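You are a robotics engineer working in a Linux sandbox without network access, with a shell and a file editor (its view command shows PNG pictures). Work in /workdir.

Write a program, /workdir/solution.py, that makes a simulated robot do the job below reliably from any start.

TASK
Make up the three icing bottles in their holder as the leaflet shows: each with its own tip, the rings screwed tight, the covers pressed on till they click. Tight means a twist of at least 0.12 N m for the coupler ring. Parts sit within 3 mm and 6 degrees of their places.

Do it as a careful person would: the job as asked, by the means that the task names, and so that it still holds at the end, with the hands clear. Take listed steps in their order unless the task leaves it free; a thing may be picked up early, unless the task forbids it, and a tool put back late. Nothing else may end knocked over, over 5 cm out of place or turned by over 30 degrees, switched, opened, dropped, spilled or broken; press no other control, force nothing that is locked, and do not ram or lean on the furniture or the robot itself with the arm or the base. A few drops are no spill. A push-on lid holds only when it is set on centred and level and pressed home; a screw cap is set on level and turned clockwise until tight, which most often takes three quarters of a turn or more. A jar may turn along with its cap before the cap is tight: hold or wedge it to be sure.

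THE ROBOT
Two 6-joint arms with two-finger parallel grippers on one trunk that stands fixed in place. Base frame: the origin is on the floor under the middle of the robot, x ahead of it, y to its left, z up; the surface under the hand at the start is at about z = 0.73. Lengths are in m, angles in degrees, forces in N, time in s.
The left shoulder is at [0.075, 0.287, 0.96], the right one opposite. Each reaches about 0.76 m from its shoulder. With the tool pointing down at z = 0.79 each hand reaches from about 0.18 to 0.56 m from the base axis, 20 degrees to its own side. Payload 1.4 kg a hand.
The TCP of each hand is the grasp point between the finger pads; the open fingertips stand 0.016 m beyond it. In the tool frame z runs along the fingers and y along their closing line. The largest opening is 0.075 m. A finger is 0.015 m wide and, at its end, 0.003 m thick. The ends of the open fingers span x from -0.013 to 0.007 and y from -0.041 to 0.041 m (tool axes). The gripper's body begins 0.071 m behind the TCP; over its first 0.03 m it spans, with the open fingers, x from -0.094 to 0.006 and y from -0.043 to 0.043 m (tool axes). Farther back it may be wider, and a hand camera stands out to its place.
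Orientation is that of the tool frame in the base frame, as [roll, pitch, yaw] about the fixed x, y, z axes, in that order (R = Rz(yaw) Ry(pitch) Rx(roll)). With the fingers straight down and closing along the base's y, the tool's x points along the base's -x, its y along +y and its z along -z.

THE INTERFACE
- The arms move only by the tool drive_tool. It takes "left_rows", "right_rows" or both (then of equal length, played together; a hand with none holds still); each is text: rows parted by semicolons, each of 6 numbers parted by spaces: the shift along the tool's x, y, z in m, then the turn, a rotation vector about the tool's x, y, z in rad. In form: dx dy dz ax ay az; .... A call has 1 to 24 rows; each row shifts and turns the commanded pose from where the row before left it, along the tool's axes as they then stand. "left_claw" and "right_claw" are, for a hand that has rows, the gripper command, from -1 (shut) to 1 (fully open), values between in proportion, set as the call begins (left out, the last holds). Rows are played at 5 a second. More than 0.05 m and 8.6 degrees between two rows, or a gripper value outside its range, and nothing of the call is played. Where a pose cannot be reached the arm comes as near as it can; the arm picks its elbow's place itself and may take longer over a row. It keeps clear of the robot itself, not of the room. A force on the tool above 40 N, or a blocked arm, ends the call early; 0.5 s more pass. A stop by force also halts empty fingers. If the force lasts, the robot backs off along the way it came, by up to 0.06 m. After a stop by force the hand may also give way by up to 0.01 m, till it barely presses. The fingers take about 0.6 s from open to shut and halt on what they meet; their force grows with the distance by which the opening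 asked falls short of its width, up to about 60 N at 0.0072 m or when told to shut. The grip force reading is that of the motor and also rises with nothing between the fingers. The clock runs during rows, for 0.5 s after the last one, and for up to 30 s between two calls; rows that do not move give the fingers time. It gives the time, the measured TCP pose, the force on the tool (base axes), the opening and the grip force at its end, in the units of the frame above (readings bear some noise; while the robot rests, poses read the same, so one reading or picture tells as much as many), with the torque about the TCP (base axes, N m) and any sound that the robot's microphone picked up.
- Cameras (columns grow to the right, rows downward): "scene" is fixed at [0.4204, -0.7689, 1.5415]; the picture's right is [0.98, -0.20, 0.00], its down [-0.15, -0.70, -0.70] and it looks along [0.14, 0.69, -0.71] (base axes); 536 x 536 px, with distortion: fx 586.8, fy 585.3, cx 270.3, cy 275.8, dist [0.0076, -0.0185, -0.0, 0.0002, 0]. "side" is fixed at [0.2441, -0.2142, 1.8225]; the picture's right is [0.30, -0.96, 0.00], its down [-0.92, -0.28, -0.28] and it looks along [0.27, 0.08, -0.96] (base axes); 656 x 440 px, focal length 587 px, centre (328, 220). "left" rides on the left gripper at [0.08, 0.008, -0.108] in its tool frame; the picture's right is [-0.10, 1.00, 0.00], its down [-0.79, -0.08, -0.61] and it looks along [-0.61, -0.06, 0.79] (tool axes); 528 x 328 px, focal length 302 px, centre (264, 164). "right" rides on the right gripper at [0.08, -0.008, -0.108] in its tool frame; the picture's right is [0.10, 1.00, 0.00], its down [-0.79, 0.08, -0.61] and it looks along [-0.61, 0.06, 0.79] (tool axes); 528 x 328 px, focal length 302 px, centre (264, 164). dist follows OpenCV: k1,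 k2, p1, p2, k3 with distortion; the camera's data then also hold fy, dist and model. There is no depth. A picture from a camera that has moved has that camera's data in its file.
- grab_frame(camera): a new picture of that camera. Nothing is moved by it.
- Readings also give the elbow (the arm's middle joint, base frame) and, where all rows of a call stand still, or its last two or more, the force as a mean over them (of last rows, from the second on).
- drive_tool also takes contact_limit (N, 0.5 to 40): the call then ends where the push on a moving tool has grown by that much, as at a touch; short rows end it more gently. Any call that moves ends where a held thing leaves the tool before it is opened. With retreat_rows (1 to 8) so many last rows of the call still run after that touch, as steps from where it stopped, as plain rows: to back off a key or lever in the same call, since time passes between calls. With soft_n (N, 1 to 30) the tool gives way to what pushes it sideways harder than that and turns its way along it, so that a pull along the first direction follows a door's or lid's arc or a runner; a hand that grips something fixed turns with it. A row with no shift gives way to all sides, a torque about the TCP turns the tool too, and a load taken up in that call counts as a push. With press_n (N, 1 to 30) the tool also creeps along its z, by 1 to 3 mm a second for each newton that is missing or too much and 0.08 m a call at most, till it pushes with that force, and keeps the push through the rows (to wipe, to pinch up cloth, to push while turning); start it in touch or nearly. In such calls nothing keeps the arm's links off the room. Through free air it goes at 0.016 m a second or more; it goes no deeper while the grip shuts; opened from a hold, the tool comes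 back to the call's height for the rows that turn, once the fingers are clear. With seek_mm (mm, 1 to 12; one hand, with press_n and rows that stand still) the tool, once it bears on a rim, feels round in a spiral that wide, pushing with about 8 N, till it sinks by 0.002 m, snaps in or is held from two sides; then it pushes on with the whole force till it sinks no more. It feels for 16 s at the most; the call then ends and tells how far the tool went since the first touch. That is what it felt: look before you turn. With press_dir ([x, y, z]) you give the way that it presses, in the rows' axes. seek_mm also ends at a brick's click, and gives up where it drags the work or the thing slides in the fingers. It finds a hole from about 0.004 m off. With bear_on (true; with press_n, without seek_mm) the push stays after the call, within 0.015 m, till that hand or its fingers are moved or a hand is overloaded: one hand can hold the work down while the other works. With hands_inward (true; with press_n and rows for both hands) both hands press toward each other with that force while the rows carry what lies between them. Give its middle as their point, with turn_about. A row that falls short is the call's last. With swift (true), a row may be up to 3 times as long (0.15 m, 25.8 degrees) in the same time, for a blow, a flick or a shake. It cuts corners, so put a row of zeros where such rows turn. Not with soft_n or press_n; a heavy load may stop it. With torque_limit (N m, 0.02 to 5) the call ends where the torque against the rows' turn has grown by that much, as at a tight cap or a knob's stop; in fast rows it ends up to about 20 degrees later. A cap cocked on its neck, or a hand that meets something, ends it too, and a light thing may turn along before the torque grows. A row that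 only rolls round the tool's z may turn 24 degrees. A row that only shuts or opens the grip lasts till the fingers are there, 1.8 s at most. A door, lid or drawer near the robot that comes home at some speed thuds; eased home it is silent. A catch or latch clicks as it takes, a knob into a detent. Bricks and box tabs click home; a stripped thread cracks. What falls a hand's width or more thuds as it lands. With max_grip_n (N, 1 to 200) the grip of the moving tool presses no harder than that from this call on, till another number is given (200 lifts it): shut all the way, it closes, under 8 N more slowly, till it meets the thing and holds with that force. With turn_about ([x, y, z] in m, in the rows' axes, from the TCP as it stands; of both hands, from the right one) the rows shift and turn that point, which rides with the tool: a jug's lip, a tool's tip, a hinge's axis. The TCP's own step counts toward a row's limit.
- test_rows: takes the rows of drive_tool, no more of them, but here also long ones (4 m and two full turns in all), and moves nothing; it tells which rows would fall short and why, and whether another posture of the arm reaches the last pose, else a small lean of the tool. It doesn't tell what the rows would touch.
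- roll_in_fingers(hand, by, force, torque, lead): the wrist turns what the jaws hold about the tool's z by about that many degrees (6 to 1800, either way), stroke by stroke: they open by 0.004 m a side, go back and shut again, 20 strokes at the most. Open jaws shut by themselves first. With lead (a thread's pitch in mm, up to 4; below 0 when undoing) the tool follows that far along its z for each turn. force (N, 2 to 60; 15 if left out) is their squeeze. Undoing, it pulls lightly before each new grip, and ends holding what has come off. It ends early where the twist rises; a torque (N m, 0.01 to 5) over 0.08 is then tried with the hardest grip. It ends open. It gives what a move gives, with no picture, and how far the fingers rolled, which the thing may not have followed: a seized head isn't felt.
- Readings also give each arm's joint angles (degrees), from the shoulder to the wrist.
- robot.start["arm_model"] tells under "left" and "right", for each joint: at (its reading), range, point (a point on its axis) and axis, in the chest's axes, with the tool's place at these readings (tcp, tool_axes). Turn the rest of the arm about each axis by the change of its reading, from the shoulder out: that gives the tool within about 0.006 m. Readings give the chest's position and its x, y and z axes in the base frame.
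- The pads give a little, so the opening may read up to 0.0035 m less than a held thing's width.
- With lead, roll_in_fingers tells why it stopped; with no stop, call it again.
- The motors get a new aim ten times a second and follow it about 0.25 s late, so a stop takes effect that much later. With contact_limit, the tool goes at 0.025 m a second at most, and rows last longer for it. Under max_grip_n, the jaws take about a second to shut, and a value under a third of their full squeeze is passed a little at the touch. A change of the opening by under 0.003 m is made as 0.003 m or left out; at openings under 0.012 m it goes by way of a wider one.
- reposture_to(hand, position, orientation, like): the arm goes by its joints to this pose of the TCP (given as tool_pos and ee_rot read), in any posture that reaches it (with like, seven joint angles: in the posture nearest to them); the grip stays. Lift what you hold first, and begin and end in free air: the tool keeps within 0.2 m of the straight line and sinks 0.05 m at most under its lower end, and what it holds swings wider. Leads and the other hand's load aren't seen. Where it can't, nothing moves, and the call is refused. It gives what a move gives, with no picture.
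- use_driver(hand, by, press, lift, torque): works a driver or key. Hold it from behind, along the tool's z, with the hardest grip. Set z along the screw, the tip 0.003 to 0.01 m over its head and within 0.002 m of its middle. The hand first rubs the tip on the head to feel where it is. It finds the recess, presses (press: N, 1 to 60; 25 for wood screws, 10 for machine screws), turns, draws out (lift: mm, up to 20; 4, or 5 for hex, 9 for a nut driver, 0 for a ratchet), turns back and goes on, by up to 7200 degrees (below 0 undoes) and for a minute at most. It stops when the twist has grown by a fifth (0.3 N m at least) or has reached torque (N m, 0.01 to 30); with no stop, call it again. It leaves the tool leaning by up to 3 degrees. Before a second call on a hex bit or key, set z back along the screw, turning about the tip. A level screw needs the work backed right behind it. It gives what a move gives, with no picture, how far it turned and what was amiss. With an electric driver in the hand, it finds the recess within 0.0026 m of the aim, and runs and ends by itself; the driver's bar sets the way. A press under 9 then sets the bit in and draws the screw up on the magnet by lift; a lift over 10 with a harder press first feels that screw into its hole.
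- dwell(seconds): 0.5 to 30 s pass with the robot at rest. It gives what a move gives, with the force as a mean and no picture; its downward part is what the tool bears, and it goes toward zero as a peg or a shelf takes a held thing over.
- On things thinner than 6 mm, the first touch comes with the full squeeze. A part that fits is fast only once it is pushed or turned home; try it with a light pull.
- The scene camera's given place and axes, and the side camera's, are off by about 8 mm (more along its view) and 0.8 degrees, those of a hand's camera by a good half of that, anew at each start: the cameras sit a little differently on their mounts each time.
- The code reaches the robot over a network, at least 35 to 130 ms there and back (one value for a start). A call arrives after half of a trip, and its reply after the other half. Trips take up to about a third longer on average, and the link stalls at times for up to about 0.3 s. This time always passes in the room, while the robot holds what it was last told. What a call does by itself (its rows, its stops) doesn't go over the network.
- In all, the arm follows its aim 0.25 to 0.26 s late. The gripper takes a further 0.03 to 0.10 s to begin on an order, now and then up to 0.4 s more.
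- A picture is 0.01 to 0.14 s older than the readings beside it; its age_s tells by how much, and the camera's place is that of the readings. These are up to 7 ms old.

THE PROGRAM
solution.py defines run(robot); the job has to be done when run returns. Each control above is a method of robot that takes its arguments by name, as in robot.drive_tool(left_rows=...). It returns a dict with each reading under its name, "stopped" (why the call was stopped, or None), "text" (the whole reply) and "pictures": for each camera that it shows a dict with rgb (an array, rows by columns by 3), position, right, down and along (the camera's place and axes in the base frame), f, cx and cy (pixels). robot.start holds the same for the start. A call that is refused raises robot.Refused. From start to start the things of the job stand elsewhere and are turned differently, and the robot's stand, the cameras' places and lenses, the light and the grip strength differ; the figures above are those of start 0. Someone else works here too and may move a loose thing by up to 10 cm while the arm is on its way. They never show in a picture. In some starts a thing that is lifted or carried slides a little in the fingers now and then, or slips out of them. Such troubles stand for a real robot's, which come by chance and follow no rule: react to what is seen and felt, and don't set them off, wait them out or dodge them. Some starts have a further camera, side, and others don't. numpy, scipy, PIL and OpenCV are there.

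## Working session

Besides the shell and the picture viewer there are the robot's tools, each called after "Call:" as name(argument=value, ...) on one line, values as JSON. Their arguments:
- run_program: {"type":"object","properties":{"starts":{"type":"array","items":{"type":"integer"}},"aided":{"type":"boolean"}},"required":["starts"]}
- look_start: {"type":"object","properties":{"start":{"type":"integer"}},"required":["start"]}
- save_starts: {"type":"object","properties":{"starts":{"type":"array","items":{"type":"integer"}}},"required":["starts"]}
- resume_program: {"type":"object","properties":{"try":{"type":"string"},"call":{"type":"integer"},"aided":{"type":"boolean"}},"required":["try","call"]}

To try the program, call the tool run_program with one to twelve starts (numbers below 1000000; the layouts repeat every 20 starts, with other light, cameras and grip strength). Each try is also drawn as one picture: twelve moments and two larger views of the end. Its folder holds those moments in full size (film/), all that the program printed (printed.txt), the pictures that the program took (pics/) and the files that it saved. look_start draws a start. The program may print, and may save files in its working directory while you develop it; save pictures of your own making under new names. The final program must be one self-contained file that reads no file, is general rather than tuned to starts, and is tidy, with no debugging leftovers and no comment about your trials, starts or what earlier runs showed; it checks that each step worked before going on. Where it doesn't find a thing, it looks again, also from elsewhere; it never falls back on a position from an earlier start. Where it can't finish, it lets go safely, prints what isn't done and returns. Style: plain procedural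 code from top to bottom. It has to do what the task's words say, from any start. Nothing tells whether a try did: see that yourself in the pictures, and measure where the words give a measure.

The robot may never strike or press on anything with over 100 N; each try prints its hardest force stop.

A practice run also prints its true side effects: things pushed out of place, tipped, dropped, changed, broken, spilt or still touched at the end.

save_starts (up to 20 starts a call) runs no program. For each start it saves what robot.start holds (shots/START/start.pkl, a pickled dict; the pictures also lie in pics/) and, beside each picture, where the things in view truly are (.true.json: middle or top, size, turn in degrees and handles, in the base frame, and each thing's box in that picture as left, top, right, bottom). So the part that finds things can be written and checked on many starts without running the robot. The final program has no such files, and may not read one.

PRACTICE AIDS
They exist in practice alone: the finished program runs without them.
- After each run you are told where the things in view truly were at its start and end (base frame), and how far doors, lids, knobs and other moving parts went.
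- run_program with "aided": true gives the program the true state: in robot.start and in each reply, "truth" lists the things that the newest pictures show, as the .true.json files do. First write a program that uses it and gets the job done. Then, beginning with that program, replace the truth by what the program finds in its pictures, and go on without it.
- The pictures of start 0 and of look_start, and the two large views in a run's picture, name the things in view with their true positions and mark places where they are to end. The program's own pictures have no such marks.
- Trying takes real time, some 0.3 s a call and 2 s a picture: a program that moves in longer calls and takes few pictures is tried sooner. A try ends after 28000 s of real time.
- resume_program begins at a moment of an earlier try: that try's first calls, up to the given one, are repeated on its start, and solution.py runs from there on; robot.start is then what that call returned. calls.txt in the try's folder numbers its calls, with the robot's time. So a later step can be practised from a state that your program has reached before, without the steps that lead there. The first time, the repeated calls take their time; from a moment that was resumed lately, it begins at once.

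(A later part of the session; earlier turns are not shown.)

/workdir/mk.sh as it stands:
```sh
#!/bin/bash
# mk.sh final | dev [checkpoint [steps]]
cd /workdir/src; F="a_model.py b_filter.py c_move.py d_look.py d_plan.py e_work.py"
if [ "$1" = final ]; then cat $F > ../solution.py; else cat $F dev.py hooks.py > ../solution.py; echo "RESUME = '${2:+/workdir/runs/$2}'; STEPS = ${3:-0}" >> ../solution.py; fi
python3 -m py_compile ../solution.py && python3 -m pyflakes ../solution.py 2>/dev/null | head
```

```bash
cd /workdir && cat src/d_look.py src/d_plan.py
```

```text
# ---------------------------------------------------------------- finding things

# Colours against the board's, in logarithms: brightness, red over green, and both over blue.
COLOURS = {"pink bottle": (0, 0.52, 0.15), "green bottle": (-0.1, -0.23, 0.63),
           "yellow bottle": (0.05, 0.19, 1.04), "black tip": (-1.5, 0, -0.03),
           "silver tip": (-0.05, 0.08, 0.12), "gold tip": (-0.4, 0.24, 0.85),
           "ring": (0.3, 0.05, 0.07), "cover": (-0.25, -0.5, -0.64)}
# Where each kind shows its colour: lowest and highest point, and radius (mm).
FACES = {"bottle": (20, 60, 22), "tip": (8, 26, 9), "ring": (6, 14, 18), "cover": (6, 16, 10)}
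# How bright the hole in a thing's top looks at the most.
HOLES = {"silver tip": -0.5, "ring": 0.2}
# How each kind is sought: the side of a tile and the step in it (m), the blur (px), and its yaws.
SWEEPS = {"board": (0.24, 0.008, 2, range(-30, 31, 2)),
          "holder": (0.12, 0.008, 3, range(-50, 51, 10)),
          "bottle": (0.06, 0.003, 2, range(-45, 45, 15)), "tip": (0.04, 0.0016, 1, [0]),
          "ring": (0.04, 0.002, 1.2, [0]), "cover": (0.04, 0.002, 1.2, [0])}


def surface(world, points):
    """The height of the board, or of the table beside it, under these points."""
    board = world["board"]
    local = np.abs(carry(inverse(where(board)), points)[..., :2]) * 1000
    return TABLE + BOARD[2] / 1000 * ((local < BOARD[:2]).all(-1) | (not board["known"]))


def note_grey(world, view):
    """Keep the colour that the board has to this camera."""
    eye = where(view["camera"])
    spots = grid(range(-100, 101, 20), range(-350, 351, 20), [BOARD[2]]) / 1000
    points = carry(where(world["board"]), spots)
    pixels = project(view, eye, points)
    pixels = pixels[in_picture(view, pixels) & ~hidden(world, eye, points)]
    if world["board"]["known"] and len(pixels) > 20:
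        view["camera"]["grey"] = np.median(read_map(view["image"], pixels), 0)


def colour_scores(view, thing, at, shifts):
    """How well the picture has a thing's colours where it would be, for each of many shifts."""
    kind = thing["kind"]
    if kind not in FACES:
        return np.ones(len(shifts))
    eye, name = where(view["camera"]), thing["name"] if thing["name"] in COLOURS else kind
    low, high, radius = FACES[kind]
    height, angle = grid(np.linspace(low, high, 3), (-0.4, 0, 0.4)).T
    angle = angle + np.arctan2(*carry(inverse(at), eye[:3, 3])[1::-1])
    face = np.c_[radius * np.cos(angle), radius * np.sin(angle), height]
    points = carry(at, np.r_[face, [UP * PROFILES[kind][-2][0]]] / 1000)
    seen = read_map(view["image"], project(view, eye, points + shifts[:, None]))
    colours = np.log((seen + 4) / (view["camera"]["grey"] + 4)) @ CHANNELS
    miss = norm((colours[:, :-1] - COLOURS[name]) / (0.5, 0.15, 0.25))
    return np.exp(-0.5 * miss ** 2).mean(1) * (colours[:, -1, 0] < HOLES.get(name, np.inf))


def likely_places(world, view, thing, reach):
    """Poses within reach of a thing's last place at which the picture may show it, best first."""
    tile, step, blur, yaws = SWEEPS[thing["kind"]]
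    eye, edges = where(view["camera"]), edge_map(view, blur, faintest_edge(thing))
    steps, count = np.arange(-tile / 2, tile / 2, step), np.ceil(reach / tile - 0.5)
    shifts, tiles = grid(steps, steps, [0]), np.arange(-count, count + 1) * tile
    places = []
    for x, y in grid(tiles, tiles) + where(thing)[:2, 3]:
        spots = shifts + (x, y, TABLE)
        if not 0.25 < x < 0.75 or not in_picture(view, project(view, eye, spots)).any():
            continue
        if thing["kind"] != "board":
            shifts[:, 2] = surface(world, spots) - TABLE
        colour = colour_scores(view, thing, pose((x, y, TABLE)), shifts)
        for yaw in yaws if colour.max() > 0.4 else ():
            at = pose((x, y, TABLE)) @ spun(yaw)
            points, runs = outline_points(view, eye, thing, at, 1.5 * blur + 1)
            keep = ~covered_by(thing, at, eye, points, 0.15)
            scores = edge_scores(view, edges, eye, points[keep], runs[keep], shifts) * colour
            places.append((scores.max(), pose(shifts[scores.argmax()]) @ at))
    return [at for _, at in sorted(places, key=lambda place: -place[0])]


def room_for(world, thing, at):
    """How far a thing that stood at this pose would stay from the others (m)."""
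    gaps = [-depth_inside(other, carry(inverse(where(other)) @ at, UP * 0.008) * 1000)
            for other in standing_things(world)
            if other["parent"] is None and other is not thing and other["kind"] != "board"]
    return (min(gaps, default=1000) - RADII[thing["kind"]]) / 1000


def find(world, view, thing, reach, beat=0):
    """Seek a standing thing in a picture; it is entered if it fits well, and better than beat."""
    eye, first = where(view["camera"]), snapshot(world)
    middle = UP * BALLS[thing["kind"]][0] / 1000
    thing["known"] = False
    places = (at for at in likely_places(world, view, thing, reach)
              if thing["kind"] == "board" or room_for(world, thing, at) > -0.004
              and not hidden(world, eye, carry(at, [middle])).any())
    best, found, chosen = max(0.5, beat), {}, first
    for at in list(itertools.islice(places, 4)):
        _, _, blur, yaws = SWEEPS[thing["kind"]]
        attach(world, thing, None, at, spread((40, 40, 0.1), (0.05, 0.05, 10 * (len(yaws) > 1))))
        fits = match(world, view, [thing], 2.5 * blur)
        share, size = fits.get(thing["name"], (0, 0))
        share *= min(1, 1.6 * colour_scores(view, thing, where(thing), np.zeros((1, 3)))[0])
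        if thing["kind"] != "board":
            share -= 0.12 * (at[2, 3] == TABLE)
            share *= size > 0.5 * len(outline_points(view, eye, thing, at)[0])
        if share > best:
            best, found, chosen = share, fits, snapshot(world)
        restore(world, first)
    restore(world, chosen)
    return found


# ---------------------------------------------------------------- looking

def calibrate_camera(world, hand):
    """Find how a camera sits on its mount from the fingers in its picture."""
    view = snap(world, hand)
    camera = hand["camera"]
    eye = where(camera)
    points, runs = outline_points(view, eye, hand, where(hand), 5)
    shifts = grid(range(-12, 13), range(-12, 13), range(-16, 17, 2)) / 1000
    scores = edge_scores(view, edge_map(view, 1.5), eye, points, runs, -shifts @ eye[:3, :3].T)
    camera["link"] = camera["link"] @ pose(shifts[scores.argmax()])
    return overall(match(world, view, [hand]))


def loosen_grip(world, thing, shift, turn):
    """Allow that a held thing has slid (mm) and swung (degrees) between the pads."""
    back, lever = thing["link"][:3, :3].T, np.cross(np.eye(3), -thing["link"][:3, 3])
    mapping = np.block([[back, back @ lever], [0 * back, back]])
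    variances = spread((shift, 0.1 * shift, shift), (0.3 * turn, turn, 0.3 * turn))
    world["doubt"][np.ix_(thing["slots"], thing["slots"])] += mapping * variances @ mapping.T


def refit(world, view, things, fits, first):
    """Fit these things anew from a rough guess; go back to the first fit unless that is better."""
    again = match(world, view, things, 3, rough_guess(world, view, things))
    if overall(again) > max(0.45, overall(fits, things) + 0.06):
        fits.update(again)
    else:
        restore(world, first)


def look(world, hand):
    """Take a picture and fit all that is known to it, following what has slid or been moved.

    Gives the picture, and how well each thing in sight fits it.
    """
    view = snap(world, hand)
    held = [world[name]["held"] for name in HANDS if world[name]["held"]]
    for thing in held:
        loosen_grip(world, thing, 0.4, 0.7)
    before = snapshot(world)
    fits = match(world, view, known_things(world))
    if fits and overall(fits, standing_things(world)) < 0.65:
        first = snapshot(world)
        restore(world, before)
        slots = hand["slots"][-6:]
        world["doubt"][slots, slots] += 16 * PLAY
        refit(world, view, standing_things(world), fits, first)
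    for thing in held:
        if fits.get(thing["name"], (1,))[0] < 0.65:
            first = snapshot(world)
            loosen_grip(world, thing, 4, 8)
            refit(world, view, [thing], fits, first)
    note_grey(world, view)
    for thing in standing_things(world):
        share, size = fits.get(thing["name"], (1, 0))
        if share < 0.52 and size > 15 and thing["parent"] is None and thing["kind"] != "board":
            fits.update(find(world, view, thing, 0.13, share + 0.15))
    return view, fits


# ---------------------------------------------------------------- keeping clear

def hand_points(width):
    """Points all over a hand at this opening, in the tool frame (m)."""
    z, share, sign, outer = grid(np.linspace(16, -60, 12), (0, 0.3, 0.6, 1), (-1, 1), (0, 1)).T
    thick = np.interp(z, (-60, -43, -11.5, 16), (27, 22, 8, 3))
    fingers = np.c_[6 + share * (0.85 * z - 26), sign * (width * 500 + outer * thick), z]
    half = max(45, width * 500 + 27)
    rack = grid(np.linspace(-94, 8, 8), np.linspace(-half, half, 9), (-52, -100))
    camera = grid((20, 45, 68, 86, 104), (-18, 0, 18), (-134, -116, -98))
    wrist = grid((-85, -45, -5), (-40, 0, 40), (-130, -170, -210))
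    return np.vstack([fingers, rack, camera, wrist]) / 1000


def other_hand(world, hand):
    return world["left" if hand["name"] == "right" else "right"]


def clearance(world, hand, points, skip=()):
    """How far a hand's points stay from the table, the things and the other hand (m)."""
    other = other_hand(world, hand)
    gaps = [points[..., 2] - TABLE]
    for thing in standing_things(world) + [other]:
        if thing["name"] not in skip:
            local = carry(inverse(where(thing)), points) * 1000
            gaps.append(-depth_inside(thing, local) / 1000 - 0.04 * (thing is other))
    return np.min(gaps, axis=(0, -1))


AMPLE, SCANT = 0.02, 0.006  # the room that a way should have, and the least that will do (m)


def leg_room(world, hand, points, leg, ends):
    """The least clearance on a straight leg, but for what is as tight at the ends of the way."""
    poses = np.array(between(*leg, 0.012, 3))
    room = clearance(world, hand, points @ poses[:, :3, :3].swapaxes(1, 2) + poses[:, None, :3, 3])
    excused = np.min([tight - 0.001 + norm(poses[:, :2, 3] - end[:2, 3]) for end, tight in ends], 0)
    worst, angles = room[room < excused].min(initial=AMPLE), hand["angles"]
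    for at in poses[::-3] if worst > SCANT else ():
        angles = solve_arm(hand, at, angles, min(40, hand["angles"][2] - 4))
        if angles is None:
            return 0
    return worst


def route(world, hand, goal):
    """Poses that lead a hand and its load to the goal by a short way with room, or None.

    The way has three straight legs: up and back from the start, across, and in to the goal.
    """
    start, points = where(hand), hand_points(hand["width"])
    if hand["held"]:
        load = MESHES[hand["held"]["kind"]][:, ::4].reshape(-1, 3) / 1000
        points = np.r_[points, carry(hand["held"]["link"], load)]
    ends = [(at, clearance(world, hand, carry(at, points))) for at in (start, goal)]
    exits = [], []
    for (end, _), found in zip(ends, exits):
        for back, lift in grid((0, 0.04, 0.1), (0, 0.02, 0.04, 0.07, 0.1, 0.13, 0.17, 0.21)):
            via = pose(carry(spun(heading(end)), (-back, 0, lift))) @ end
            found.append((via, 2 * back + lift, leg_room(world, hand, points, (end, via), ends)))
    choices = [(out + into + norm(gap(a, b)[:3]), min(first, last), a, b)
               for (a, out, first), (b, into, last) in itertools.product(*exits)]
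    best, way = SCANT, None
    for _, bound, a, b in sorted(choices, key=lambda choice: choice[0]):
        if bound > best:
            room = min(bound, leg_room(world, hand, points, (a, b), ends))
            if room > best:
                best, way = room + 0.001, [a, b, goal]
    return way


def travel(world, hand, goal):
    """Go from free air to free air, more slowly with a load."""
    recall_aim(hand)
    way = route(world, hand, goal)
    if way is not None:
        move(world, hand, way, *((0.015, 4) if hand["held"] else ()))
    if way is None or norm(gap(where(hand), goal)[:3]) > 0.03:
        raise Trouble("no free way for the " + hand["name"] + " hand")


def side(hand):
    return 1 if hand["name"] == "left" else -1


def park(world, *hands):
    """Take these hands, or both with the outer one first, out of the way."""
    both = sorted((world[name] for name in HANDS), key=lambda hand: -where(hand)[1, 3] * side(hand))
    for hand in hands or both:
        goal = tool_at((0.32, 0.37 * side(hand), 0.95), -5 * side(hand), 20)
        if norm(gap(where(hand), goal)) > 0.1:
            travel(world, hand, goal)


def watch(world, hand, point):
    """Bring a free hand's camera to where it sees a point from another side than its fellow."""
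    theirs = point - where(other_hand(world, hand)["camera"])[:3, 3]
    around = point + grid((-0.02, 0, 0.02), (-0.02, 0, 0.02), (-0.015, 0.015))
    choices = []
    for yaw, tilt, distance in grid(range(-100, 101, 15), (20, 35, 50), (0.16, 0.2, 0.25)):
        at = tool_at(point, yaw, tilt) @ pose((0.02, 0, -distance))
        if (at[1, 3] - point[1]) * side(hand) < 0.02:
            continue
        if clearance(world, hand, carry(at, hand_points(hand["width"]))) > 0.015:
            eye = at @ hand["camera"]["link"]
            ours = point - eye[:3, 3]
            across = abs(np.cross(ours, theirs)[2]) / norm(ours) / norm(theirs[:2])
            near = around + 0.04 * -ours / norm(ours)
            choices.append((across * np.mean(~hidden(world, eye, near)) / (0.1 + distance), at))
    for _, at in sorted(choices, key=lambda choice: -choice[0]):
        way = solve_arm(hand, at, bend=45) is not None and route(world, hand, at)
        if way:
            move(world, hand, way)
            return


# ---------------------------------------------------------------- searching

# Tool poses from which the left hand looks over the table, mirrored for the right hand:
# position, yaw and tilt.
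LOOKOUTS = [((0.34, 0.1, 0.97), -10, 22), ((0.36, 0.28, 0.94), 0, 20), ((0.4, 0.16, 0.94), 0, 20),
            ((0.46, 0.06, 0.99), -20, 20), ((0.46, 0.3, 0.97), -15, 20), ((0.28, 0.1, 0.94), 0, 0),
            ((0.3, 0.32, 0.94), 15, 0), ((0.52, 0.22, 0.97), -60, 25)]


def lookout(hand, number):
    (x, y, z), yaw, tilt = LOOKOUTS[number]
    return tool_at((x, y * side(hand), z), yaw * side(hand), tilt)


def look_for_missing(world, hand, reach):
    """Take a picture, and seek in it the things whose places are not known."""
    view = look(world, hand)[0]
    holder, board = world["holder"], world["board"]
    if not holder["known"] and find(world, view, holder, reach):
        board["link"] = board["link"] if board["known"] else where(holder)
    if holder["known"] and not board["known"] and find(world, view, board, 0.12):
        note_grey(world, view)
    for thing in world["frames"]:
        if thing["kind"] in FACES and not thing["known"] and hand["camera"]["grey"] is not None:
            find(world, view, thing, reach)


def missing(world):
    return [frame["name"] for frame in world["frames"] if not frame.get("known", True)]


def survey(world):
    """Let each hand find its camera's mount, and then look over the table till all is found."""
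    for name in HANDS:
        hand = world[name]
        y = 0.3 * side(hand)
        move(world, hand, [tool_at((0.27, y, 0.97), 0, 0), tool_at((0.25, y, 0.87), 0, -10)])
        for opening in (0.03, 0.075):
            set_jaws(world, hand, opening)
            if calibrate_camera(world, hand) < 0.4:
                raise Trouble("the " + name + " camera does not show its fingers")
        move(world, hand, [tool_at((0.3, y, 0.97), 0, 10)])
    for numbers in ((0, 1, 2), (3, 4), (5, 6, 7)):
        for name in HANDS:
            for number in numbers:
                travel(world, world[name], lookout(world[name], number))
                look_for_missing(world, world[name], 0.45)
            park(world, world[name])
        if not missing(world):
            return
    raise Trouble("not found: " + ", ".join(missing(world)))


def search(world, thing):
    """Look for a lost thing from one lookout after another, the nearest first."""
    spots = [(world[name], lookout(world[name], number))
             for name in HANDS for number in range(len(LOOKOUTS))]
    spots.sort(key=lambda spot: norm((carry(spot[1], (0.05, 0, 0.2)) - where(thing)[:3, 3])[:2]))
    for tries, (hand, at) in enumerate(spots):
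        if thing["known"]:
            return
        park(world, other_hand(world, hand))
        travel(world, hand, at)
        look_for_missing(world, hand, 0.15 + 0.05 * tries)
    if not thing["known"]:
        raise Trouble("the " + thing["name"] + " is not to be found")
```

```bash
cd /workdir && cat src/e_work.py
```

```text
# ---------------------------------------------------------------- taking and putting

# For each kind: the tool z that lies on its axis and that point's height on it (mm), the
# squeeze (N), its seat's height on what carries it, and how far above that it first meets it (mm).
HANDLING = {"bottle": (0, 66, 30, POCKET_FLOOR, 36), "tip": (11, 13.5, 15, 99.5, 12),
            "ring": (14, 7.5, 15, 98.5, 43), "cover": (14, 8, 15, 129, 13)}


def grip_pose(thing, at, yaw, tilt):
    depth, height = np.array(HANDLING[thing["kind"]][:2]) / 1000
    return tool_at(carry(at, UP * height), yaw, tilt) @ pose((0.001, 0, -depth))


def open_width(thing):
    return (2 * RADII[thing["kind"]] + 22) / 1000


def seat_pose(seat):
    return where(seat["parent"]) @ seat["link"]


def room_at(world, hand, thing, grip):
    """How far the open hand stays from everything else when it is around a thing (m)."""
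    points = carry(grip, hand_points(open_width(thing)))
    high = points[points[:, 2] > grip[2, 3] - 0.005]
    return min(0.015, clearance(world, hand, high, [thing["name"]]),
               clearance(world, hand, points, [thing["name"], "board"]) + 0.004)


def best_yaw(world, hand, thing, at, tilt, above):
    """The yaw that lets the hand reach a thing at this pose with the most room, or None."""
    natural = np.degrees(np.arctan2(at[1, 3] - 0.287 * side(hand), at[0, 3]))
    square = heading(at) % 90 + np.array([-90, 0])
    choices = []
    for yaw in square if thing["kind"] == "bottle" else range(-90, 91, 10):
        grip = grip_pose(thing, at, yaw, tilt)
        room = room_at(world, hand, thing, grip)
        choices.append((room - 4e-5 * abs(yaw - natural), room, yaw, grip))
    for _, room, yaw, grip in sorted(choices, key=lambda choice: -choice[0]):
        if room > 0.004 and all(solve_arm(hand, raised(grip, height), bend=45) is not None
                                for height in (above, -0.01)):
            return yaw
    return None


def plan_carry(world, thing, start, seat):
    """The hand, tilt and both yaws that carry a thing from a pose to its seat, or None."""
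    end, above = seat_pose(seat), seat["mouth"] + 0.02
    for tilt, name in itertools.product(range(20, 51, 5), HANDS):
        first = best_yaw(world, world[name], thing, start, tilt, 0.06)
        last = None if first is None else best_yaw(world, world[name], thing, end, tilt, above)
        if last is not None:
            return world[name], tilt, first, last
    return None


def free_spots(world, thing, near):
    """Seats on the board with room for a thing and the fingers, the nearest to a pose first."""
    spots = [{"parent": world["board"], "link": pose(spot / 1000), "mouth": 0}
             for spot in grid(range(-85, 86, 34), range(-330, 331, 44), [BOARD[2]])]
    spots = [spot for spot in spots if room_for(world, thing, seat_pose(spot)) > 0.025]
    return sorted(spots, key=lambda spot: norm(gap(seat_pose(spot), near)[:2]))


def take(world, hand, thing, yaw, tilt):
    """Pick a thing up, making sure on the way that it is still where the plan has it."""
    name, planned = thing["name"], where(thing)
    set_jaws(world, hand, open_width(thing))
    travel(world, hand, raised(grip_pose(thing, planned, yaw, tilt), 0.05))
    for height in (0.008, 0.002):
        loosen(world, thing, spread((0.7, 0.7, 0), 0))
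        thing["known"] = look(world, hand)[1].get(name, (0,))[0] > 0.4
        moved = gap(planned, where(thing))
        if not thing["known"] or norm(moved[:2]) > 0.008 or abs(moved[5]) > 0.1:
            raise Trouble("the " + name + " is not where it was")
        goal = grip_pose(thing, where(thing), yaw + np.degrees(moved[5]), tilt)
        move(world, hand, [raised(goal, height)], 1.5 * height + 0.001)
    settle(world, hand, goal, 0.0012, 0.0012)
    for force in (6, HANDLING[thing["kind"]][2]):
        set_jaws(world, hand, 0, force)
    if abs(hand["width"] * 1000 - 2 * RADII[thing["kind"]] + 1) > 4.5:
        thing["known"] = False
        raise Trouble("the " + name + " is not between the fingers")
    link = inverse(where(hand)) @ where(thing)
    link[1, 3] = 0
    attach(world, thing, hand, link, spread(1, 2))
    if thing["kind"] == "tip":  # its cone rolls between the pads as they shut
        loosen_grip(world, thing, 2.5, 0)
    hand.update(held=thing, grip=hand["width"])
    move(world, hand, [where(hand), raised(where(hand), 0.02)], 0.008)
    look(world, hand)


def over_seat(hand, seat, yaw, height):
    """The tool pose, at about this yaw, that holds the hand's load this high over its seat."""
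    at, back = raised(seat_pose(seat), height), inverse(hand["held"]["link"])
    turn = yaw - heading(at @ back)
    return at @ spun(90 * round(turn / 90) if hand["held"]["kind"] == "bottle" else turn) @ back


def look_with_both(world, hand, thing):
    """Let both cameras look; gives the better share of a thing's outline that they find."""
    return max(look(world, looker)[1].get(thing["name"], (0,))[0]
               for looker in (hand, other_hand(world, hand)))


def is_on(thing, seat, distance, lean):
    """Whether a thing is within a distance (m) and a lean (degrees) of a seat."""
    local = inverse(seat_pose(seat)) @ where(thing)
    return norm(local[:3, 3]) < distance and local[2, 2] > np.cos(np.radians(lean))


def put(world, hand, seat, yaw):
    """Lower the held thing onto its seat, without pressing it, while the other hand watches."""
    thing, mouth = hand["held"], seat["mouth"]
    for _ in range(2):
        travel(world, hand, over_seat(hand, seat, yaw, mouth + 0.014))
        look(world, hand)
        if norm(gap(where(hand), over_seat(hand, seat, yaw, mouth + 0.014))[:2]) < 0.015:
            break
    watch(world, other_hand(world, hand), raised(seat_pose(seat), mouth)[:3, 3])
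    for ahead in (0, 0, -0.0025, 0.0025):  # the hand's own camera tells this direction worst
        move(world, hand, [over_seat(hand, seat, yaw, mouth + 0.008)], 0.005)
        if look_with_both(world, hand, thing) < 0.35:
            raise Trouble("the " + thing["name"] + " is not seen in the fingers")
        shift = pose(carry(spun(yaw), (ahead, 0, 0)))
        settle(world, hand, shift @ over_seat(hand, seat, yaw, mouth + 0.004), 0.0007, 0.0025)
        lower(world, hand, shift @ over_seat(hand, seat, yaw, 0))
        look_with_both(world, hand, thing)
        if is_on(thing, seat, 0.005, 8):
            return
    raise Trouble("the " + thing["name"] + " does not go onto its seat")


def release(world, hand, thing):
    """Stop pushing, and open the fingers."""
    move(world, hand, [where(hand)], 0.008)
    set_jaws(world, hand, open_width(thing) - 0.008)


def draw_back(world, hand):
    move(world, hand, [where(hand) @ pose((0, 0, -0.045))], 0.012)


def let_go(world, hand, seat):
    """Leave the held thing on its seat."""
    thing, hand["held"] = hand["held"], None
    release(world, hand, thing)
    enter_on_seat(world, thing, seat)
    draw_back(world, hand)


def enter_on_seat(world, thing, seat):
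    turn = 3 * (thing["kind"] == "bottle")
    if seat["parent"] is world["board"]:
        attach(world, thing, None, seat_pose(seat), spread((3, 3, 0.1), (0.05, 0.05, turn)))
    else:
        attach(world, thing, seat["parent"], seat["link"], spread(0.8, (1.5, 1.5, turn)))


def sits_right(world, hand, thing, seat):
    """Whether the pictures show a thing on its seat; a bottle may have shifted under it."""
    for _ in range(3):
        if seat["parent"]["kind"] == "bottle":
            loosen(world, seat["parent"], spread((0.8, 0.8, 0), (0.3, 0.3, 2)))
        if look_with_both(world, hand, thing) > 0.45 and is_on(thing, seat, 0.004, 6):
            return True
        loosen(world, thing, spread(1.5, 2))
    return False


def carry_to(world, thing, seat):
    """Take a thing to its seat, by way of a spot on the board where no hand reaches both.

    Gives the hand, which still holds it there.
    """
    plan = plan_carry(world, thing, where(thing), seat)
    for spot in free_spots(world, thing, seat_pose(seat))[:20] if plan is None else ():
        if (plan_carry(world, thing, where(thing), spot)
                and plan_carry(world, thing, seat_pose(spot), seat)):
            let_go(world, carry_to(world, thing, spot), spot)
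            park(world)
            plan = plan_carry(world, thing, where(thing), seat)
            break
    if plan is None:
        raise Trouble("no hand can take the " + thing["name"] + " to its place")
    hand, tilt, first, last = plan
    take(world, hand, thing, first, tilt)
    put(world, hand, seat, last)
    return hand


def set_down(world, hand):
    """Stand the held thing on the nearest free spot of the board that the hand can reach."""
    thing = hand["held"]
    move(world, hand, [raised(where(hand), 0.045)], 0.008)
    park(world, other_hand(world, hand))
    for spot, turn in itertools.product(free_spots(world, thing, where(thing))[:30], (0, -30, 30)):
        yaw = heading(where(hand)) + turn
        goal = over_seat(hand, spot, yaw, 0)
        if (solve_arm(hand, goal, bend=45) is not None and room_at(world, hand, thing, goal) > 0.004
                and route(world, hand, raised(goal, 0.014))):
            put(world, hand, spot, yaw)
            let_go(world, hand, spot)
            return
    raise Trouble("no spot to set the " + thing["name"] + " down")


def free_hands(world):
    """After a step has gone wrong: set down what is held, open the fingers and draw back."""
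    for hand in (world[name] for name in HANDS):
        thing = hand["held"]
        if thing and not hand["slipped"]:
            try:
                set_down(world, hand)
            except Trouble:
                if not hand["slipped"]:
                    raise
        if hand["held"]:
            thing.update(link=where(thing), parent=None, known=False)
            hand.update(held=None, slipped=False)
        if where(hand)[2, 3] < 0.92:
            set_jaws(world, hand, max(hand["width"], 0.05))
            draw_back(world, hand)


# ---------------------------------------------------------------- screwing and pressing

RING_PITCH, RING_HOME = 0.0034, 0.089  # a turn's lead, and the tight ring's height on its bottle
TIGHT = 0.27  # N m beyond the friction, well over the 0.12 that is asked


def stack_grip(thing, yaw, tilt):
    """The tool pose around a ring or cover that lies on the axis of its bottle."""
    foot = carry(where(thing["parent"]), UP * thing["link"][2, 3])
    return grip_pose(thing, pose(foot), yaw, tilt)


def plan_strokes(world, thing):
    """The hand, least tilt and falling yaws of a long clockwise stroke around a seated thing."""
    best = (None, 0, [])
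    for tilt, name in itertools.product(range(20, 41, 5), HANDS):
        yaws = []
        for yaw in range(90, -91, -5):
            grip = stack_grip(thing, yaw, tilt)
            free = (solve_arm(world[name], raised(grip, 0.01), bend=45) is not None
                    and room_at(world, world[name], thing, grip) > 0.004)
            yaws = yaws + [yaw] if free else []
            if len(yaws) > len(best[2]):
                best = (world[name], tilt, yaws)
        if len(best[2]) > (16 if thing["kind"] == "ring" else 5):
            break
    if len(best[2]) < 6:
        raise Trouble("no hand can get at the " + thing["name"])
    spare = max(0, len(best[2]) - 21) // 2
    return best[0], best[1], best[2][spare:spare + 21]


def reach_around(world, hand, thing, yaw, tilt):
    """Bring the open fingers around a seated thing."""
    set_jaws(world, hand, open_width(thing) - 0.008)
    for _ in range(2):
        travel(world, hand, stack_grip(thing, yaw, tilt) @ pose((0, 0, -0.045)))
        look(world, hand)
        if norm(gap(where(hand) @ pose((0, 0, 0.045)), stack_grip(thing, yaw, tilt))[:3]) < 0.015:
            break
    move(world, hand, [stack_grip(thing, yaw, tilt)], 0.012)


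def line_up(world, hand, thing, yaw, tilt):
    """Centre the open fingers on a seated thing, whose bottle has some play in its pocket."""
    loosen(world, thing["parent"], spread((0.3, 0.3, 0), (0, 0, 2)))
    loosen(world, thing, spread((0, 0, 0.6), 0))
    look(world, hand)
    settle(world, hand, stack_grip(thing, yaw, tilt), 0.0012, 0.0015)


def twist_tight(world, hand, ring, tilt, friction):
    """Turn a ring on in small steps with a firm grip; gives whether it holds against that.

    The bottle turns along till its pocket holds it, and is then turned back square.
    """
    yaw, torques = heading(where(hand)), [0]
    set_jaws(world, hand, 0, 35)
    for turn in np.arange(0, 40, 1.25):
        move(world, hand, [stack_grip(ring, yaw - turn, tilt)], push=1)
        torques.append(hand["torque"] - friction)
        if min(torques[-2:]) > TIGHT:
            move(world, hand, [stack_grip(ring, heading(where(hand)) + 4.5, tilt)], turn=1.5)
            return True
    return False


def screw_down(world, ring):
    """Turn a ring clockwise, stroke by stroke, till it is tight at the foot of its thread."""
    park(world)
    hand, tilt, yaws = plan_strokes(world, ring)
    reach_around(world, hand, ring, yaws[0], tilt)
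    frictions, resisted = [], False
    for _ in range(int(5 * 360 / (yaws[0] - yaws[-1])) + 6):
        line_up(world, hand, ring, yaws[0], tilt)
        low = ring["link"][2, 3] < RING_HOME + 0.002
        tight = False
        if resisted:
            tight = twist_tight(world, hand, ring, tilt, np.median(frictions))
            resisted = False
        else:
            set_jaws(world, hand, 0, 15)
            reply = move(world, hand, [stack_grip(ring, yaw, tilt) for yaw in yaws], push=2,
                         torque_limit=0.15)
            frictions.append(hand["torque"])
            resisted = reply["short"] or hand["torque"] > np.median(frictions) + 0.07
        end = heading(where(hand))
        height = max(RING_HOME, ring["link"][2, 3] - RING_PITCH * (yaws[0] - end) / 360)
        ring["link"] = raised(ring["link"], height - ring["link"][2, 3])
        release(world, hand, ring)
        if tight:
            draw_back(world, hand)
            if not low:
                raise Trouble("the " + ring["name"] + " jams above its seat")
            return
        move(world, hand, [stack_grip(ring, yaw, tilt) for yaw in yaws[::-1] if yaw >= end - 1])
    raise Trouble("the " + ring["name"] + " does not get tight")


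def press_home(world, cover):
    """Push a cover straight down and ease off, harder each time, till it clicks."""
    park(world)
    hand, tilt, yaws = plan_strokes(world, cover)
    yaw = yaws[len(yaws) // 2]
    reach_around(world, hand, cover, yaw, tilt)
    line_up(world, hand, cover, yaw, tilt)
    set_jaws(world, hand, 0, 15)
    at, clicks = where(hand), world["clicks"]
    for _ in range(7):
        force = cover["push"] = min(cover.get("push", 8) + 4, 44)
        pushes = np.interp(range(24), (0, 11, 15, 23), (2, force, force, 2))
        aims = [aim_for(hand, at, push) for push in pushes]
        reply = play(world, hand, aims, max_grip_n=force + 10)
        if world["clicks"] > clicks or reply["short"]:
            break
    release(world, hand, cover)
    draw_back(world, hand)
    if world["clicks"] == clicks:
        raise Trouble("the " + cover["name"] + " does not click")


# ---------------------------------------------------------------- the job

def list_steps(world):
    """The leaflet's steps in their order: each thing with its seat."""
    order = {kind: sorted((world[f"{kind} {number}"] for number in "123"),
                          key=lambda thing: -where(thing)[0, 3]) for kind in ("ring", "cover")}
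    order["bottle"] = [world[colour + " bottle"] for colour in LEAFLET]
    order["tip"] = [world[finish + " tip"] for finish, _ in LEAFLET.values()]
    steps = []
    for kind, (_, _, _, height, mouth) in HANDLING.items():
        for thing, bottle, (_, pocket) in zip(order[kind], order["bottle"], LEAFLET.values()):
            parent, shift = (world["holder"], pocket) if kind == "bottle" else (bottle, 0)
            link = pose((0, shift * POCKET_PITCH / 1000, height / 1000))
            steps.append((thing, {"parent": parent, "link": link, "mouth": mouth / 1000}))
    return steps


def fit_part(world, thing, seat):
    """Set a thing on its seat and make it fast, starting afresh when something goes wrong."""
    clicks = world["clicks"]
    for tries_left in range(6, -1, -1):
        try:
            if thing["parent"] is None:
                search(world, thing)
                park(world)
                hand = carry_to(world, thing, seat)
                let_go(world, hand, seat)
                if not sits_right(world, hand, thing, seat):
                    thing.update(link=where(thing), parent=None, known=False)
                    raise Trouble("the " + thing["name"] + " does not sit right")
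            if thing["kind"] == "ring":
                screw_down(world, thing)
            if thing["kind"] == "cover" and world["clicks"] == clicks:
                press_home(world, thing)
            return
        except Trouble:
            if not tries_left:
                raise
            free_hands(world)


def run(robot):
    world = new_world(robot)
    steps = None
    try:
        survey(world)
        steps = list_steps(world)
        while steps:
            fit_part(world, *steps[0])
            steps.pop(0)
        park(world)
    except (Trouble, robot.Refused) as trouble:
        print("Stopped:", trouble)
        left = [f"{thing['name']} onto the {seat['parent']['name']}" for thing, seat in steps or ()]
        print("Not done:", "the whole job" if steps is None else ", ".join(left))
        try:
            free_hands(world)
            park(world)
        except (Trouble, robot.Refused) as trouble:
            print("The hands are not clear:", trouble)
```

```bash
cd /workdir && cat src/dev.py src/hooks.py src/inject.py; cat w/lib.py w/mkp.sh w/slip.py w/lg.sh w/pc.py w/pz.py w/cat.py; ls runs | tail -60
```

```text
# ---- development hooks
import pickle, time, os
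np.set_printoptions(linewidth=200, suppress=True, precision=1)
DEV = {"f": None, "n": 0, "truth": None, "views": [], "clock": 0, "world": None}
def log(*a):
    if DEV["f"] is None: DEV["f"] = open("log.txt", "w")
    print("[%d %.0fs]" % (DEV["n"], DEV["clock"]), *a, file=DEV["f"], flush=True)
def lean(a):
    return np.degrees(np.arccos(np.clip(a[2, 2], -1, 1)))
def mm(v): return np.round(np.asarray(v) * 1000, 1)
def tw(t): return "%s %s" % (mm(t[:3]), np.round(np.degrees(t[3:]), 1))
def show(a): return "%s yaw %.1f lean %.1f" % (mm(a[:3, 3]), heading(a), lean(a))
class Spy:
    def __init__(s, robot): s.r = robot; s.start = robot.start; s.Refused = robot.Refused; DEV["truth"] = robot.start.get("truth")
    def __getattr__(s, k):
        def call(**kw):
            DEV["n"] += 1
            r = getattr(s.r, k)(**kw)
            DEV["clock"] = r.get("clock", DEV["clock"]); DEV["reply"] = r
            if r.get("truth"): DEV["truth"] = r["truth"]
            extra = [l for l in r["text"].split("\n") if not l.startswith(("left_", "right_", "chest", "clock", "taken", "stops so far", "left joints", "right joints"))]
            if extra or r["stopped"]: log("REPLY", k, r["stopped"], extra)
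            return r
        return call
def overlay(world, view, k=2):
    im = cv2.resize(view["image"].clip(0, 255).astype(np.uint8), None, fx=k, fy=k, interpolation=cv2.INTER_CUBIC)
    eye = where(view["camera"])
    for t in known_things(world) + [view["camera"]["parent"]]:
        for u in project(view, eye, carry(where(t), visible_outline(world, view, t)[0])):
            cv2.circle(im, (int(round((u[0] + .5) * k - .5)), int(round((u[1] + .5) * k - .5))), 1 if k > 2 else 0, (255, 0, 0) if t["kind"] != "hand" else (0, 255, 255), -1)
    return im[::-1, ::-1]
def save_view(world, view, tag=""):
    os.makedirs("ov", exist_ok=True)
    cv2.imwrite("ov/%04d_%s_%s.jpg" % (DEV["n"], view["camera"]["name"][0], tag), overlay(world, view)[:, :, ::-1], [cv2.IMWRITE_JPEG_QUALITY, 92, cv2.IMWRITE_JPEG_SAMPLING_FACTOR, cv2.IMWRITE_JPEG_SAMPLING_FACTOR_444])
def truth_near(thing):
    word = {"holder": "holder", "bottle": "icing bottle", "tip": "piping", "ring": "ring", "cover": "cover", "board": "board"}[thing["kind"]]
    c = carry(where(thing), UP * {"holder": .023, "bottle": .0555, "tip": .021, "ring": .008, "cover": .01, "board": .004}[thing["kind"]])
    T = [t for t in DEV["truth"] or [] if word in t["name"]]
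    if not T: return "no truth"
    t = min(T, key=lambda t: norm(np.array(t["centre"]) - c))
    return "est %s lean %.1f | true %s yaw %s tilt %s" % (mm(c), lean(where(thing)), t["centre"], t["yaw"], t["tilt"])
def things_from_truth(world, truth):
    count = {}
    for t in truth:
        n = t["name"]; kind = [k for w, k in (("holder", "holder"), ("board", "board"), ("icing", "bottle"), ("piping", "tip"), ("ring", "ring"), ("cover", "cover")) if w in n][0]
        count[kind] = count.get(kind, 0) + 1
        name = kind if kind in ("holder", "board") else n.split()[0] + " " + kind if kind in ("bottle", "tip") else "%s %d" % (kind, count[kind])
        world[name] = add_frame(world, spread((.5, .5, .1), (.05, .05, .3 if kind in ("bottle", "holder", "board") else 0)), kind=kind, name=name, parent=None, known=True,
                                link=pose([*t["centre"][:2], t["foot_top_z"][0]]) @ spun(t["yaw"] + 90))

import copy, traceback
def short(n): return "".join(x[0] for x in n.split()) if " " in n else n[:2]
def st(h, goal=None):
    r = DEV["reply"]
    return "%s at %s %s lag %s F %s w %.1f g %s" % (h["name"], show(where(h)), "" if goal is None else "miss " + tw(gap(where(h), goal)), tw(gap(h["read"], h["aim"])), r.get(h["name"] + "_ft_force"), h["width"] * 1000, r.get(h["name"] + "_finger_force"))
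def rel_truth(world, thing):
    """estimate against truth, both in the holder's frame"""
    word = {"holder": "holder", "bottle": "icing bottle", "tip": "piping", "ring": "ring", "cover": "cover", "board": "board"}[thing["kind"]]
    c = carry(where(thing), UP * {"holder": .023, "bottle": .0555, "tip": .021, "ring": .008, "cover": .01, "board": .004}[thing["kind"]])
    for t in DEV["truth"] or []:
        if "holder" in t["name"]: DEV["H"] = pose((*t["centre"][:2], .738)) @ spun(t["yaw"] + 90)
    T = [t for t in DEV["truth"] or [] if word in t["name"]]
    if "H" in DEV and world["holder"]["known"]: c = carry(DEV["H"] @ inverse(where(world["holder"])), c)
    if not T: return "%s est %s lean %.1f" % (short(thing["name"]), mm(c), lean(where(thing)))
    t = min(T, key=lambda t: norm(np.array(t["centre"]) - c))
    return "%s est %s lean %.1f true-est %s yaw %s tilt %s" % (short(thing["name"]), mm(c), lean(where(thing)), mm(np.array(t["centre"]) - c), t["yaw"], t["tilt"])
def dump(world): return {k: v for k, v in world.items() if k != "robot"}
_look = look
def look(world, hand):
    before = where(hand); t = time.time(); pre = copy.deepcopy(dump(world)); tag = traceback.extract_stack(limit=2)[0].name
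    if tag == "line_up": tag = traceback.extract_stack(limit=3)[0].name
    if tag == "<genexpr>": tag = traceback.extract_stack(limit=4)[0].name
    view, s = _look(world, hand)
    log("look", tag, hand["name"], tw(gap(before, where(hand))), " ".join("%s:%d" % (short(k), v[0] * 100) for k, v in s.items()), "%.1fs" % (time.time() - t))
    if DEV.get("thing") and DEV["thing"]["known"]: log("  ", rel_truth(world, DEV["thing"]))
    os.makedirs("st", exist_ok=True); pickle.dump((pre, DEV["reply"]), open("st/%04d.pkl" % DEV["n"], "wb"))
    save_view(world, view, tag); return view, s
def wrap(name, after):
    inner = globals()[name]
    def outer(*a, **k):
        n = DEV["n"]; r = inner(*a, **k); text = after(r, *a, **k)
        if text: log(name, "(%d)" % (DEV["n"] - n), text)
        return r
    globals()[name] = outer
wrap("find", lambda r, w, v, t, reach, beat=0: (r or beat) and "%s beat %.2f -> %s %s" % (t["name"], beat, r and "%.2f" % r[t["name"]][0], rel_truth(w, t)))
wrap("settle", lambda r, w, h, g, *a: st(h, g))
wrap("lower", lambda r, w, h, g, *a: "bearing %.1f " % (bearing(h) * 1000) + st(h, g))
wrap("plan_carry", lambda r, w, t, *a: "%s %s" % (t["name"], r and (r[0]["name"], *np.round(r[1:]))))
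wrap("plan_strokes", lambda r, w, t: "%s %s %s..%s" % (r[0]["name"], r[1], r[2][0], r[2][-1]))
wrap("move", lambda r, w, h, goals, *a, **k: k.get("push") and "push %s Mz %.2f " % (k["push"], h["torque"]) + st(h, goals[-1]))
wrap("set_jaws", lambda r, w, h, o, *a: o == 0 and st(h))
wrap("watch", lambda r, w, h, p: show(where(h)))
wrap("calibrate_camera", lambda r, w, h: "%.2f %s" % (r, tw(gap(h["mount"], h["camera"]["link"]))))
wrap("sits_right", lambda r, w, h, t, s: "%s %s %s" % (t["name"], r, tw(gap(seat_pose(s), where(t)))))
wrap("is_on", lambda r, t, s, d, l: d > 0.0045 and "%s %s %s" % (t["name"], r, tw(gap(seat_pose(s), where(t)))))
wrap("twist_tight", lambda r, w, h, t, tilt, f: "%s friction %.2f height %.1f" % (r, f, t["link"][2, 3] * 1000))
wrap("play", lambda r, w, h, aims, **k: len(aims) == 24 and "max_grip_n" in k and "press %d clicks %d %s" % (k["max_grip_n"] - 10, w["clicks"], st(h)))
_recall = recall_aim
def recall_aim(h):
    a = h["aim"]; _recall(h)
    if a is not h["aim"]: log("recall", h["name"], tw(gap(a, h["aim"])))
wrap("free_hands", lambda r, w: "done")
def _trouble(self, *a): Exception.__init__(self, *a); log("TROUBLE", *a)
Trouble.__init__ = _trouble
_fit_part = fit_part
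def fit_part(world, thing, seat):
    DEV["thing"] = thing
    pickle.dump((dump(world), DEV["n"], world.get("steps")), open("cp_%04d.pkl" % DEV["n"], "wb")); log("PART", thing["name"], "cp", DEV["n"])
    _fit_part(world, thing, seat)
_list_steps = list_steps
def list_steps(world):
    if "steps" not in world: world["steps"] = _list_steps(world)
    return world["steps"]
_run = run
def run(robot):
    global new_world, survey
    if RESUME:
        world, DEV["n"], _ = pickle.load(open(RESUME, "rb")); spy = Spy(robot); world["robot"] = spy
        new_world = lambda robot: world; survey = lambda world: None
        if STEPS: del world["steps"][STEPS:]
        _run(spy)
    else:
        _run(Spy(robot))
    log("END")

# ---- fault injection (development only)
FAULT = {"rng": None, "done": set()}
def chance(world, key, p):
    if FAULT["rng"] is None: FAULT["rng"] = np.random.default_rng(int(abs(world["robot"].start["pictures"]["scene"]["position"][0]) * 1e4))
    if key in FAULT["done"]: return False
    FAULT["done"].add(key); hit = FAULT["rng"].random() < p
    if hit: log("FAULT", *key)
    return hit
_take = take
def take(world, hand, thing, yaw, tilt):
    _take(world, hand, thing, yaw, tilt)
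    if chance(world, ("drop", thing["name"]), 0.22):
        hand["held"] = None
        if thing["kind"] != "bottle": move(world, hand, [raised(where(hand), 0.008)], 0.008)
        set_jaws(world, hand, hand["width"] + 0.006)
        move(world, hand, [raised(where(hand) @ pose((0, 0, -0.04 * (thing["kind"] == "bottle"))), 0.03)], 0.012)
        hand["held"] = thing
        set_jaws(world, hand, 0, 10)
        log("FAULT not noticed")
_plan_carry = plan_carry
def plan_carry(world, thing, start, seat):
    return None if chance(world, ("handover", thing["name"]), 0.08) else _plan_carry(world, thing, start, seat)
_line_up = line_up
def line_up(world, hand, thing, yaw, tilt):
    _line_up(world, hand, thing, yaw, tilt)
    if chance(world, ("interrupt", thing["name"], int(thing["link"][2, 3] * 250)), 0.1): raise Trouble("injected")
import sys,glob,pickle,copy
src="".join(open('/workdir/src/'+f).read() for f in ("a_model.py","b_filter.py","c_move.py","d_look.py","d_plan.py","e_work.py","dev.py"))
exec(src)
def load(run,n):
    d=sorted(glob.glob('/workdir/runs/%s*'%run))[0]
    w,r=pickle.load(open('%s/st/%04d.pkl'%(d,n),'rb'))
    name=list(r['pictures'])[0]; pic=r['pictures'][name]; hand=w[name]
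    hand["read"]=camera_pose(pic)@inverse(hand["mount"]); DEV["truth"]=r.get("truth")
    return w,hand,make_view(pic,hand["camera"]),r
def free(w,hand,mm_=6,deg=2):
    s=hand["slots"][-6:]; w["doubt"][s,s]+=spread(mm_,deg)
class Fake:
    def __init__(s): s.reply=None
    def grab_frame(s,camera): return s.reply
def step(world,f):
    """put the recorded readings and picture of file f into world; gives the hand"""
    w,r=pickle.load(open(f,'rb')); rep={}
    for n in HANDS:
        h=w[n]; rep[n+"_tool_pos"]=h["read"][:3,3]; rep[n+"_ee_rot"]=Rotation.from_matrix(h["read"][:3,:3]).as_euler("xyz",degrees=True)
        rep[n+"_joint angles"]=np.insert(h["angles"],2,0); rep[n+"_width"]=h["width"]; rep[n+"_ft_force"]=h["force"]; rep[n+"_moment"]=np.zeros(3)
    rep["text"]=""; world.setdefault("clicks",0)
    take_readings(world,rep); world["robot"]=Fake(); world["robot"].reply=r; DEV["truth"]=r.get("truth")
    return world[list(r["pictures"])[0]]
def json_truth():
    T = [("marble bottle holder", .532, .035, -90), ("bottle board", .522, .035, -90), ("pink icing bottle", .582, .335, -84), ("green icing bottle", .542, .235, -99), ("yellow icing bottle", .472, .335, -76),
         ("gold piping tip", .597, -.15, -90), ("black piping tip", .522, -.15, -90), ("silver piping tip", .447, -.15, -90)] + [(n, x, y, -90) for n, y in (("coupler ring", -.22), ("tip cover", -.285)) for x in (.447, .522, .597)]
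    return [dict(name=n, centre=[x, y, 0], yaw=a, foot_top_z=[.73 if "board" in n else .738]) for n, x, y, a in T]

def add_things(world):
    names = ["board", "holder"] + [f"{kind} {number}" for kind in ("ring", "cover") for number in "123"]
    for colour, (finish, _) in LEAFLET.items(): names += [colour + " bottle", finish + " tip"]
    for name in names:
        kind = next(word for word in name.split() if word in BALLS)
        world[name] = add_frame(world, np.zeros(6), kind=kind, name=name, known=False, parent=None, link=pose((0.5, 0, TABLE)))
    return names
def short(n): return "".join(x[0] for x in n.split()) if " " in n else n[:2]
mkp () 
{ 
    ( cd src;
    cat a_model.py b_filter.py c_move.py d_look.py d_plan.py e_work.py dev.py ../w/slip.py;
    echo "$1" ) > solution.py
}

def run(robot):
    world, r = pickle.load(open(STATE, "rb")); spy = Spy(robot); world["robot"] = spy; DEV["reply"] = r
    hand = [world[n] for n in HANDS if world[n]["held"]][0]; thing = hand["held"]; n = hand["name"]
    if FORCE: r = set_jaws(world, hand, 0, FORCE); print("grip", hand["width"], r[n + "_finger_force"])
    if WAIT: take_readings(world, spy.dwell(seconds=WAIT))
    start = where(hand)
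    def rel():
        r = spy.grab_frame(camera=n); t = min(r["truth"], key=lambda t: norm(np.array(t["centre"]) - where(thing)[:3, 3]) + (thing["kind"] not in t["name"]))
        return mm(carry(inverse(where(hand)), t["centre"])).tolist(), t["tilt"], t["yaw"]
    print(rel())
    try:
        for k in range(REPS):
            for g in (raised(start, 0.15), raised(start, 0.01)):
                r = move(world, hand, [g], STEP); print(k, r["clock"], hand["width"], r[n + "_finger_force"], rel())
    except Trouble as t: print(t, DEV["clock"], [l for l in DEV["reply"]["text"].split("\n") if "stopped" in l or "heard" in l], show(where(hand)), rel())
#!/bin/bash
# usage: lg.sh run [grep-regex] [from] [to]
f=$(ls -d /workdir/runs/$1* | head -1)/log.txt
awk -v a=${3:-0} -v b=${4:-99999} '{n=substr($1,2)+0; if (n>=a && n<=b) print}' $f | grep -E "${2:-.}" | sed 's/  */ /g; s/\[ /[/g; s/ [0-9]*s\]/]/; s/np.float64//g; s/\([0-9]\.[0-9][0-9][0-9][0-9]\)[0-9]*/\1/g; s/ left/ L/; s/ right/ R/' | cut -c1-${W:-200}
import sys,glob,cv2,numpy as np,os,re
run,cols,scale=sys.argv[1],int(sys.argv[2]),float(sys.argv[3])
d=sorted(glob.glob('/workdir/runs/%s*'%run))[0]
calls=[int(l.split()[0]) for l in open(d+'/calls.txt') if 'grab_frame' in l]
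fs=sorted([f for f in glob.glob(d+'/pics/*.png') if not os.path.basename(f).startswith('000')],key=lambda f:int(os.path.basename(f).split('_')[0]))
print(len(calls),len(fs))
M=dict(zip(calls,fs))
ims=[]
for n in sys.argv[4:]:
    f=M[int(n)]
    im=cv2.resize(cv2.imread(f),None,fx=scale,fy=scale,interpolation=cv2.INTER_CUBIC)
    cv2.putText(im,n+' '+f.split('/')[-1],(5,18),0,0.6,(0,255,255),1); ims.append(im)
while len(ims)%cols: ims.append(0*ims[0])
cv2.imwrite('/workdir/w/m.png',np.vstack([np.hstack(ims[i:i+cols]) for i in range(0,len(ims),cols)]))
import sys,glob,cv2,numpy as np,os
run,cols,scale=sys.argv[1],int(sys.argv[2]),float(sys.argv[3])
d=sorted(glob.glob('/workdir/runs/%s*'%run))[0]
calls=[int(l.split()[0]) for l in open(d+'/calls.txt') if 'grab_frame' in l]
fs=sorted([f for f in glob.glob(d+'/pics/*.png') if not os.path.basename(f).startswith('000')],key=lambda f:int(os.path.basename(f).split('_')[0]))
M=dict(zip(calls,fs)); ims=[]
for a in sys.argv[4:]:
    n,x,y=map(int,a.split(','))
    im=np.pad(cv2.imread(M[n]),((70,70),(70,70),(0,0)))[y:y+140,x+15:x+125]
    im=cv2.resize((255*(im/255)**0.7).astype(np.uint8),None,fx=scale,fy=scale,interpolation=cv2.INTER_CUBIC)
    cv2.putText(im,str(n),(5,18),0,0.6,(0,255,255),1); ims.append(im)
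while len(ims)%cols: ims.append(0*ims[0])
cv2.imwrite('/workdir/w/m.png',np.vstack([np.hstack(ims[i:i+cols]) for i in range(0,len(ims),cols)]))
import sys,cv2,numpy as np,glob
# usage: cat.py run cols scale prefix...
d=glob.glob('/workdir/runs/%s*'%sys.argv[1])[0]; cols=int(sys.argv[2]); s=float(sys.argv[3])
ims=[]
for p in sys.argv[4:]:
    f=sorted(glob.glob('%s/ov/%04d*'%(d,int(p))))[0]; im=cv2.imread(f); im=cv2.resize(im,None,fx=s,fy=s,interpolation=cv2.INTER_AREA)
    cv2.putText(im,f.split('/')[-1][:-4],(4,14),0,.5,(0,255,0),1); ims.append(im)
while len(ims)%cols: ims.append(ims[0]*0)
cv2.imwrite('/workdir/w/m.png',np.vstack([np.hstack(ims[i:i+cols]) for i in range(0,len(ims),cols)]))
023_start8
023_start9
024_start100
024_start101
024_start102
024_start103
024_start104
024_start105
024_start106
024_start107
024_start111
024_start112
024_start117
024_start118
025_start200
025_start201
025_start202
025_start203
025_start204
025_start205
025_start206
025_start207
025_start208
025_start209
025_start211
025_start212
026_start310
026_start311
026_start312
026_start313
026_start314
026_start315
026_start316
026_start317
026_start318
026_start319
026_start320
026_start321
027_start321
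028_start321
029_start321
030_start321
031_start321
032_start321
033_start321
034_start321
035_start321
036_start212
036_start321
036_start400
036_start401
036_start402
036_start403
036_start404
036_start405
036_start406
036_start407
036_start408
036_start409
037_start321
```

```bash
cd /workdir && ./mk.sh final && wc -l solution.py && nproc && free -g && ls w
```

```text
1461 solution.py
2
               total        used        free      shared  buff/cache   available
Mem:               3           0           3           0           0           3
Swap:              0           0           0
ba.py
base0.py
cal.pkl
cat.py
crop.py
dry.py
kin.py
leaf.png
lg.sh
lib.py
m.png
m1.png
mkp.sh
mont.py
o1.txt
o2.txt
pc.py
probe.py
pz.py
scene0.png
scene12.png
scene18.png
scene6.png
side.png
slip.py
t1.py
t10.py
t11.py
t12.py
t13.py
t14.py
t15.py
t16.py
t17.py
t18.py
t19.py
t2.py
t20.py
t21.py
t22.py
t23.py
t24.py
t25.py
t3.py
t4.py
t5.py
t6.py
t7.py
t8.py
t9.py
truth.py
v0014.png
v0016.png
v0018.png
v0021.png
v0023.png
v0025.png
vis0.py
vs.pkl
vs2.pkl
```

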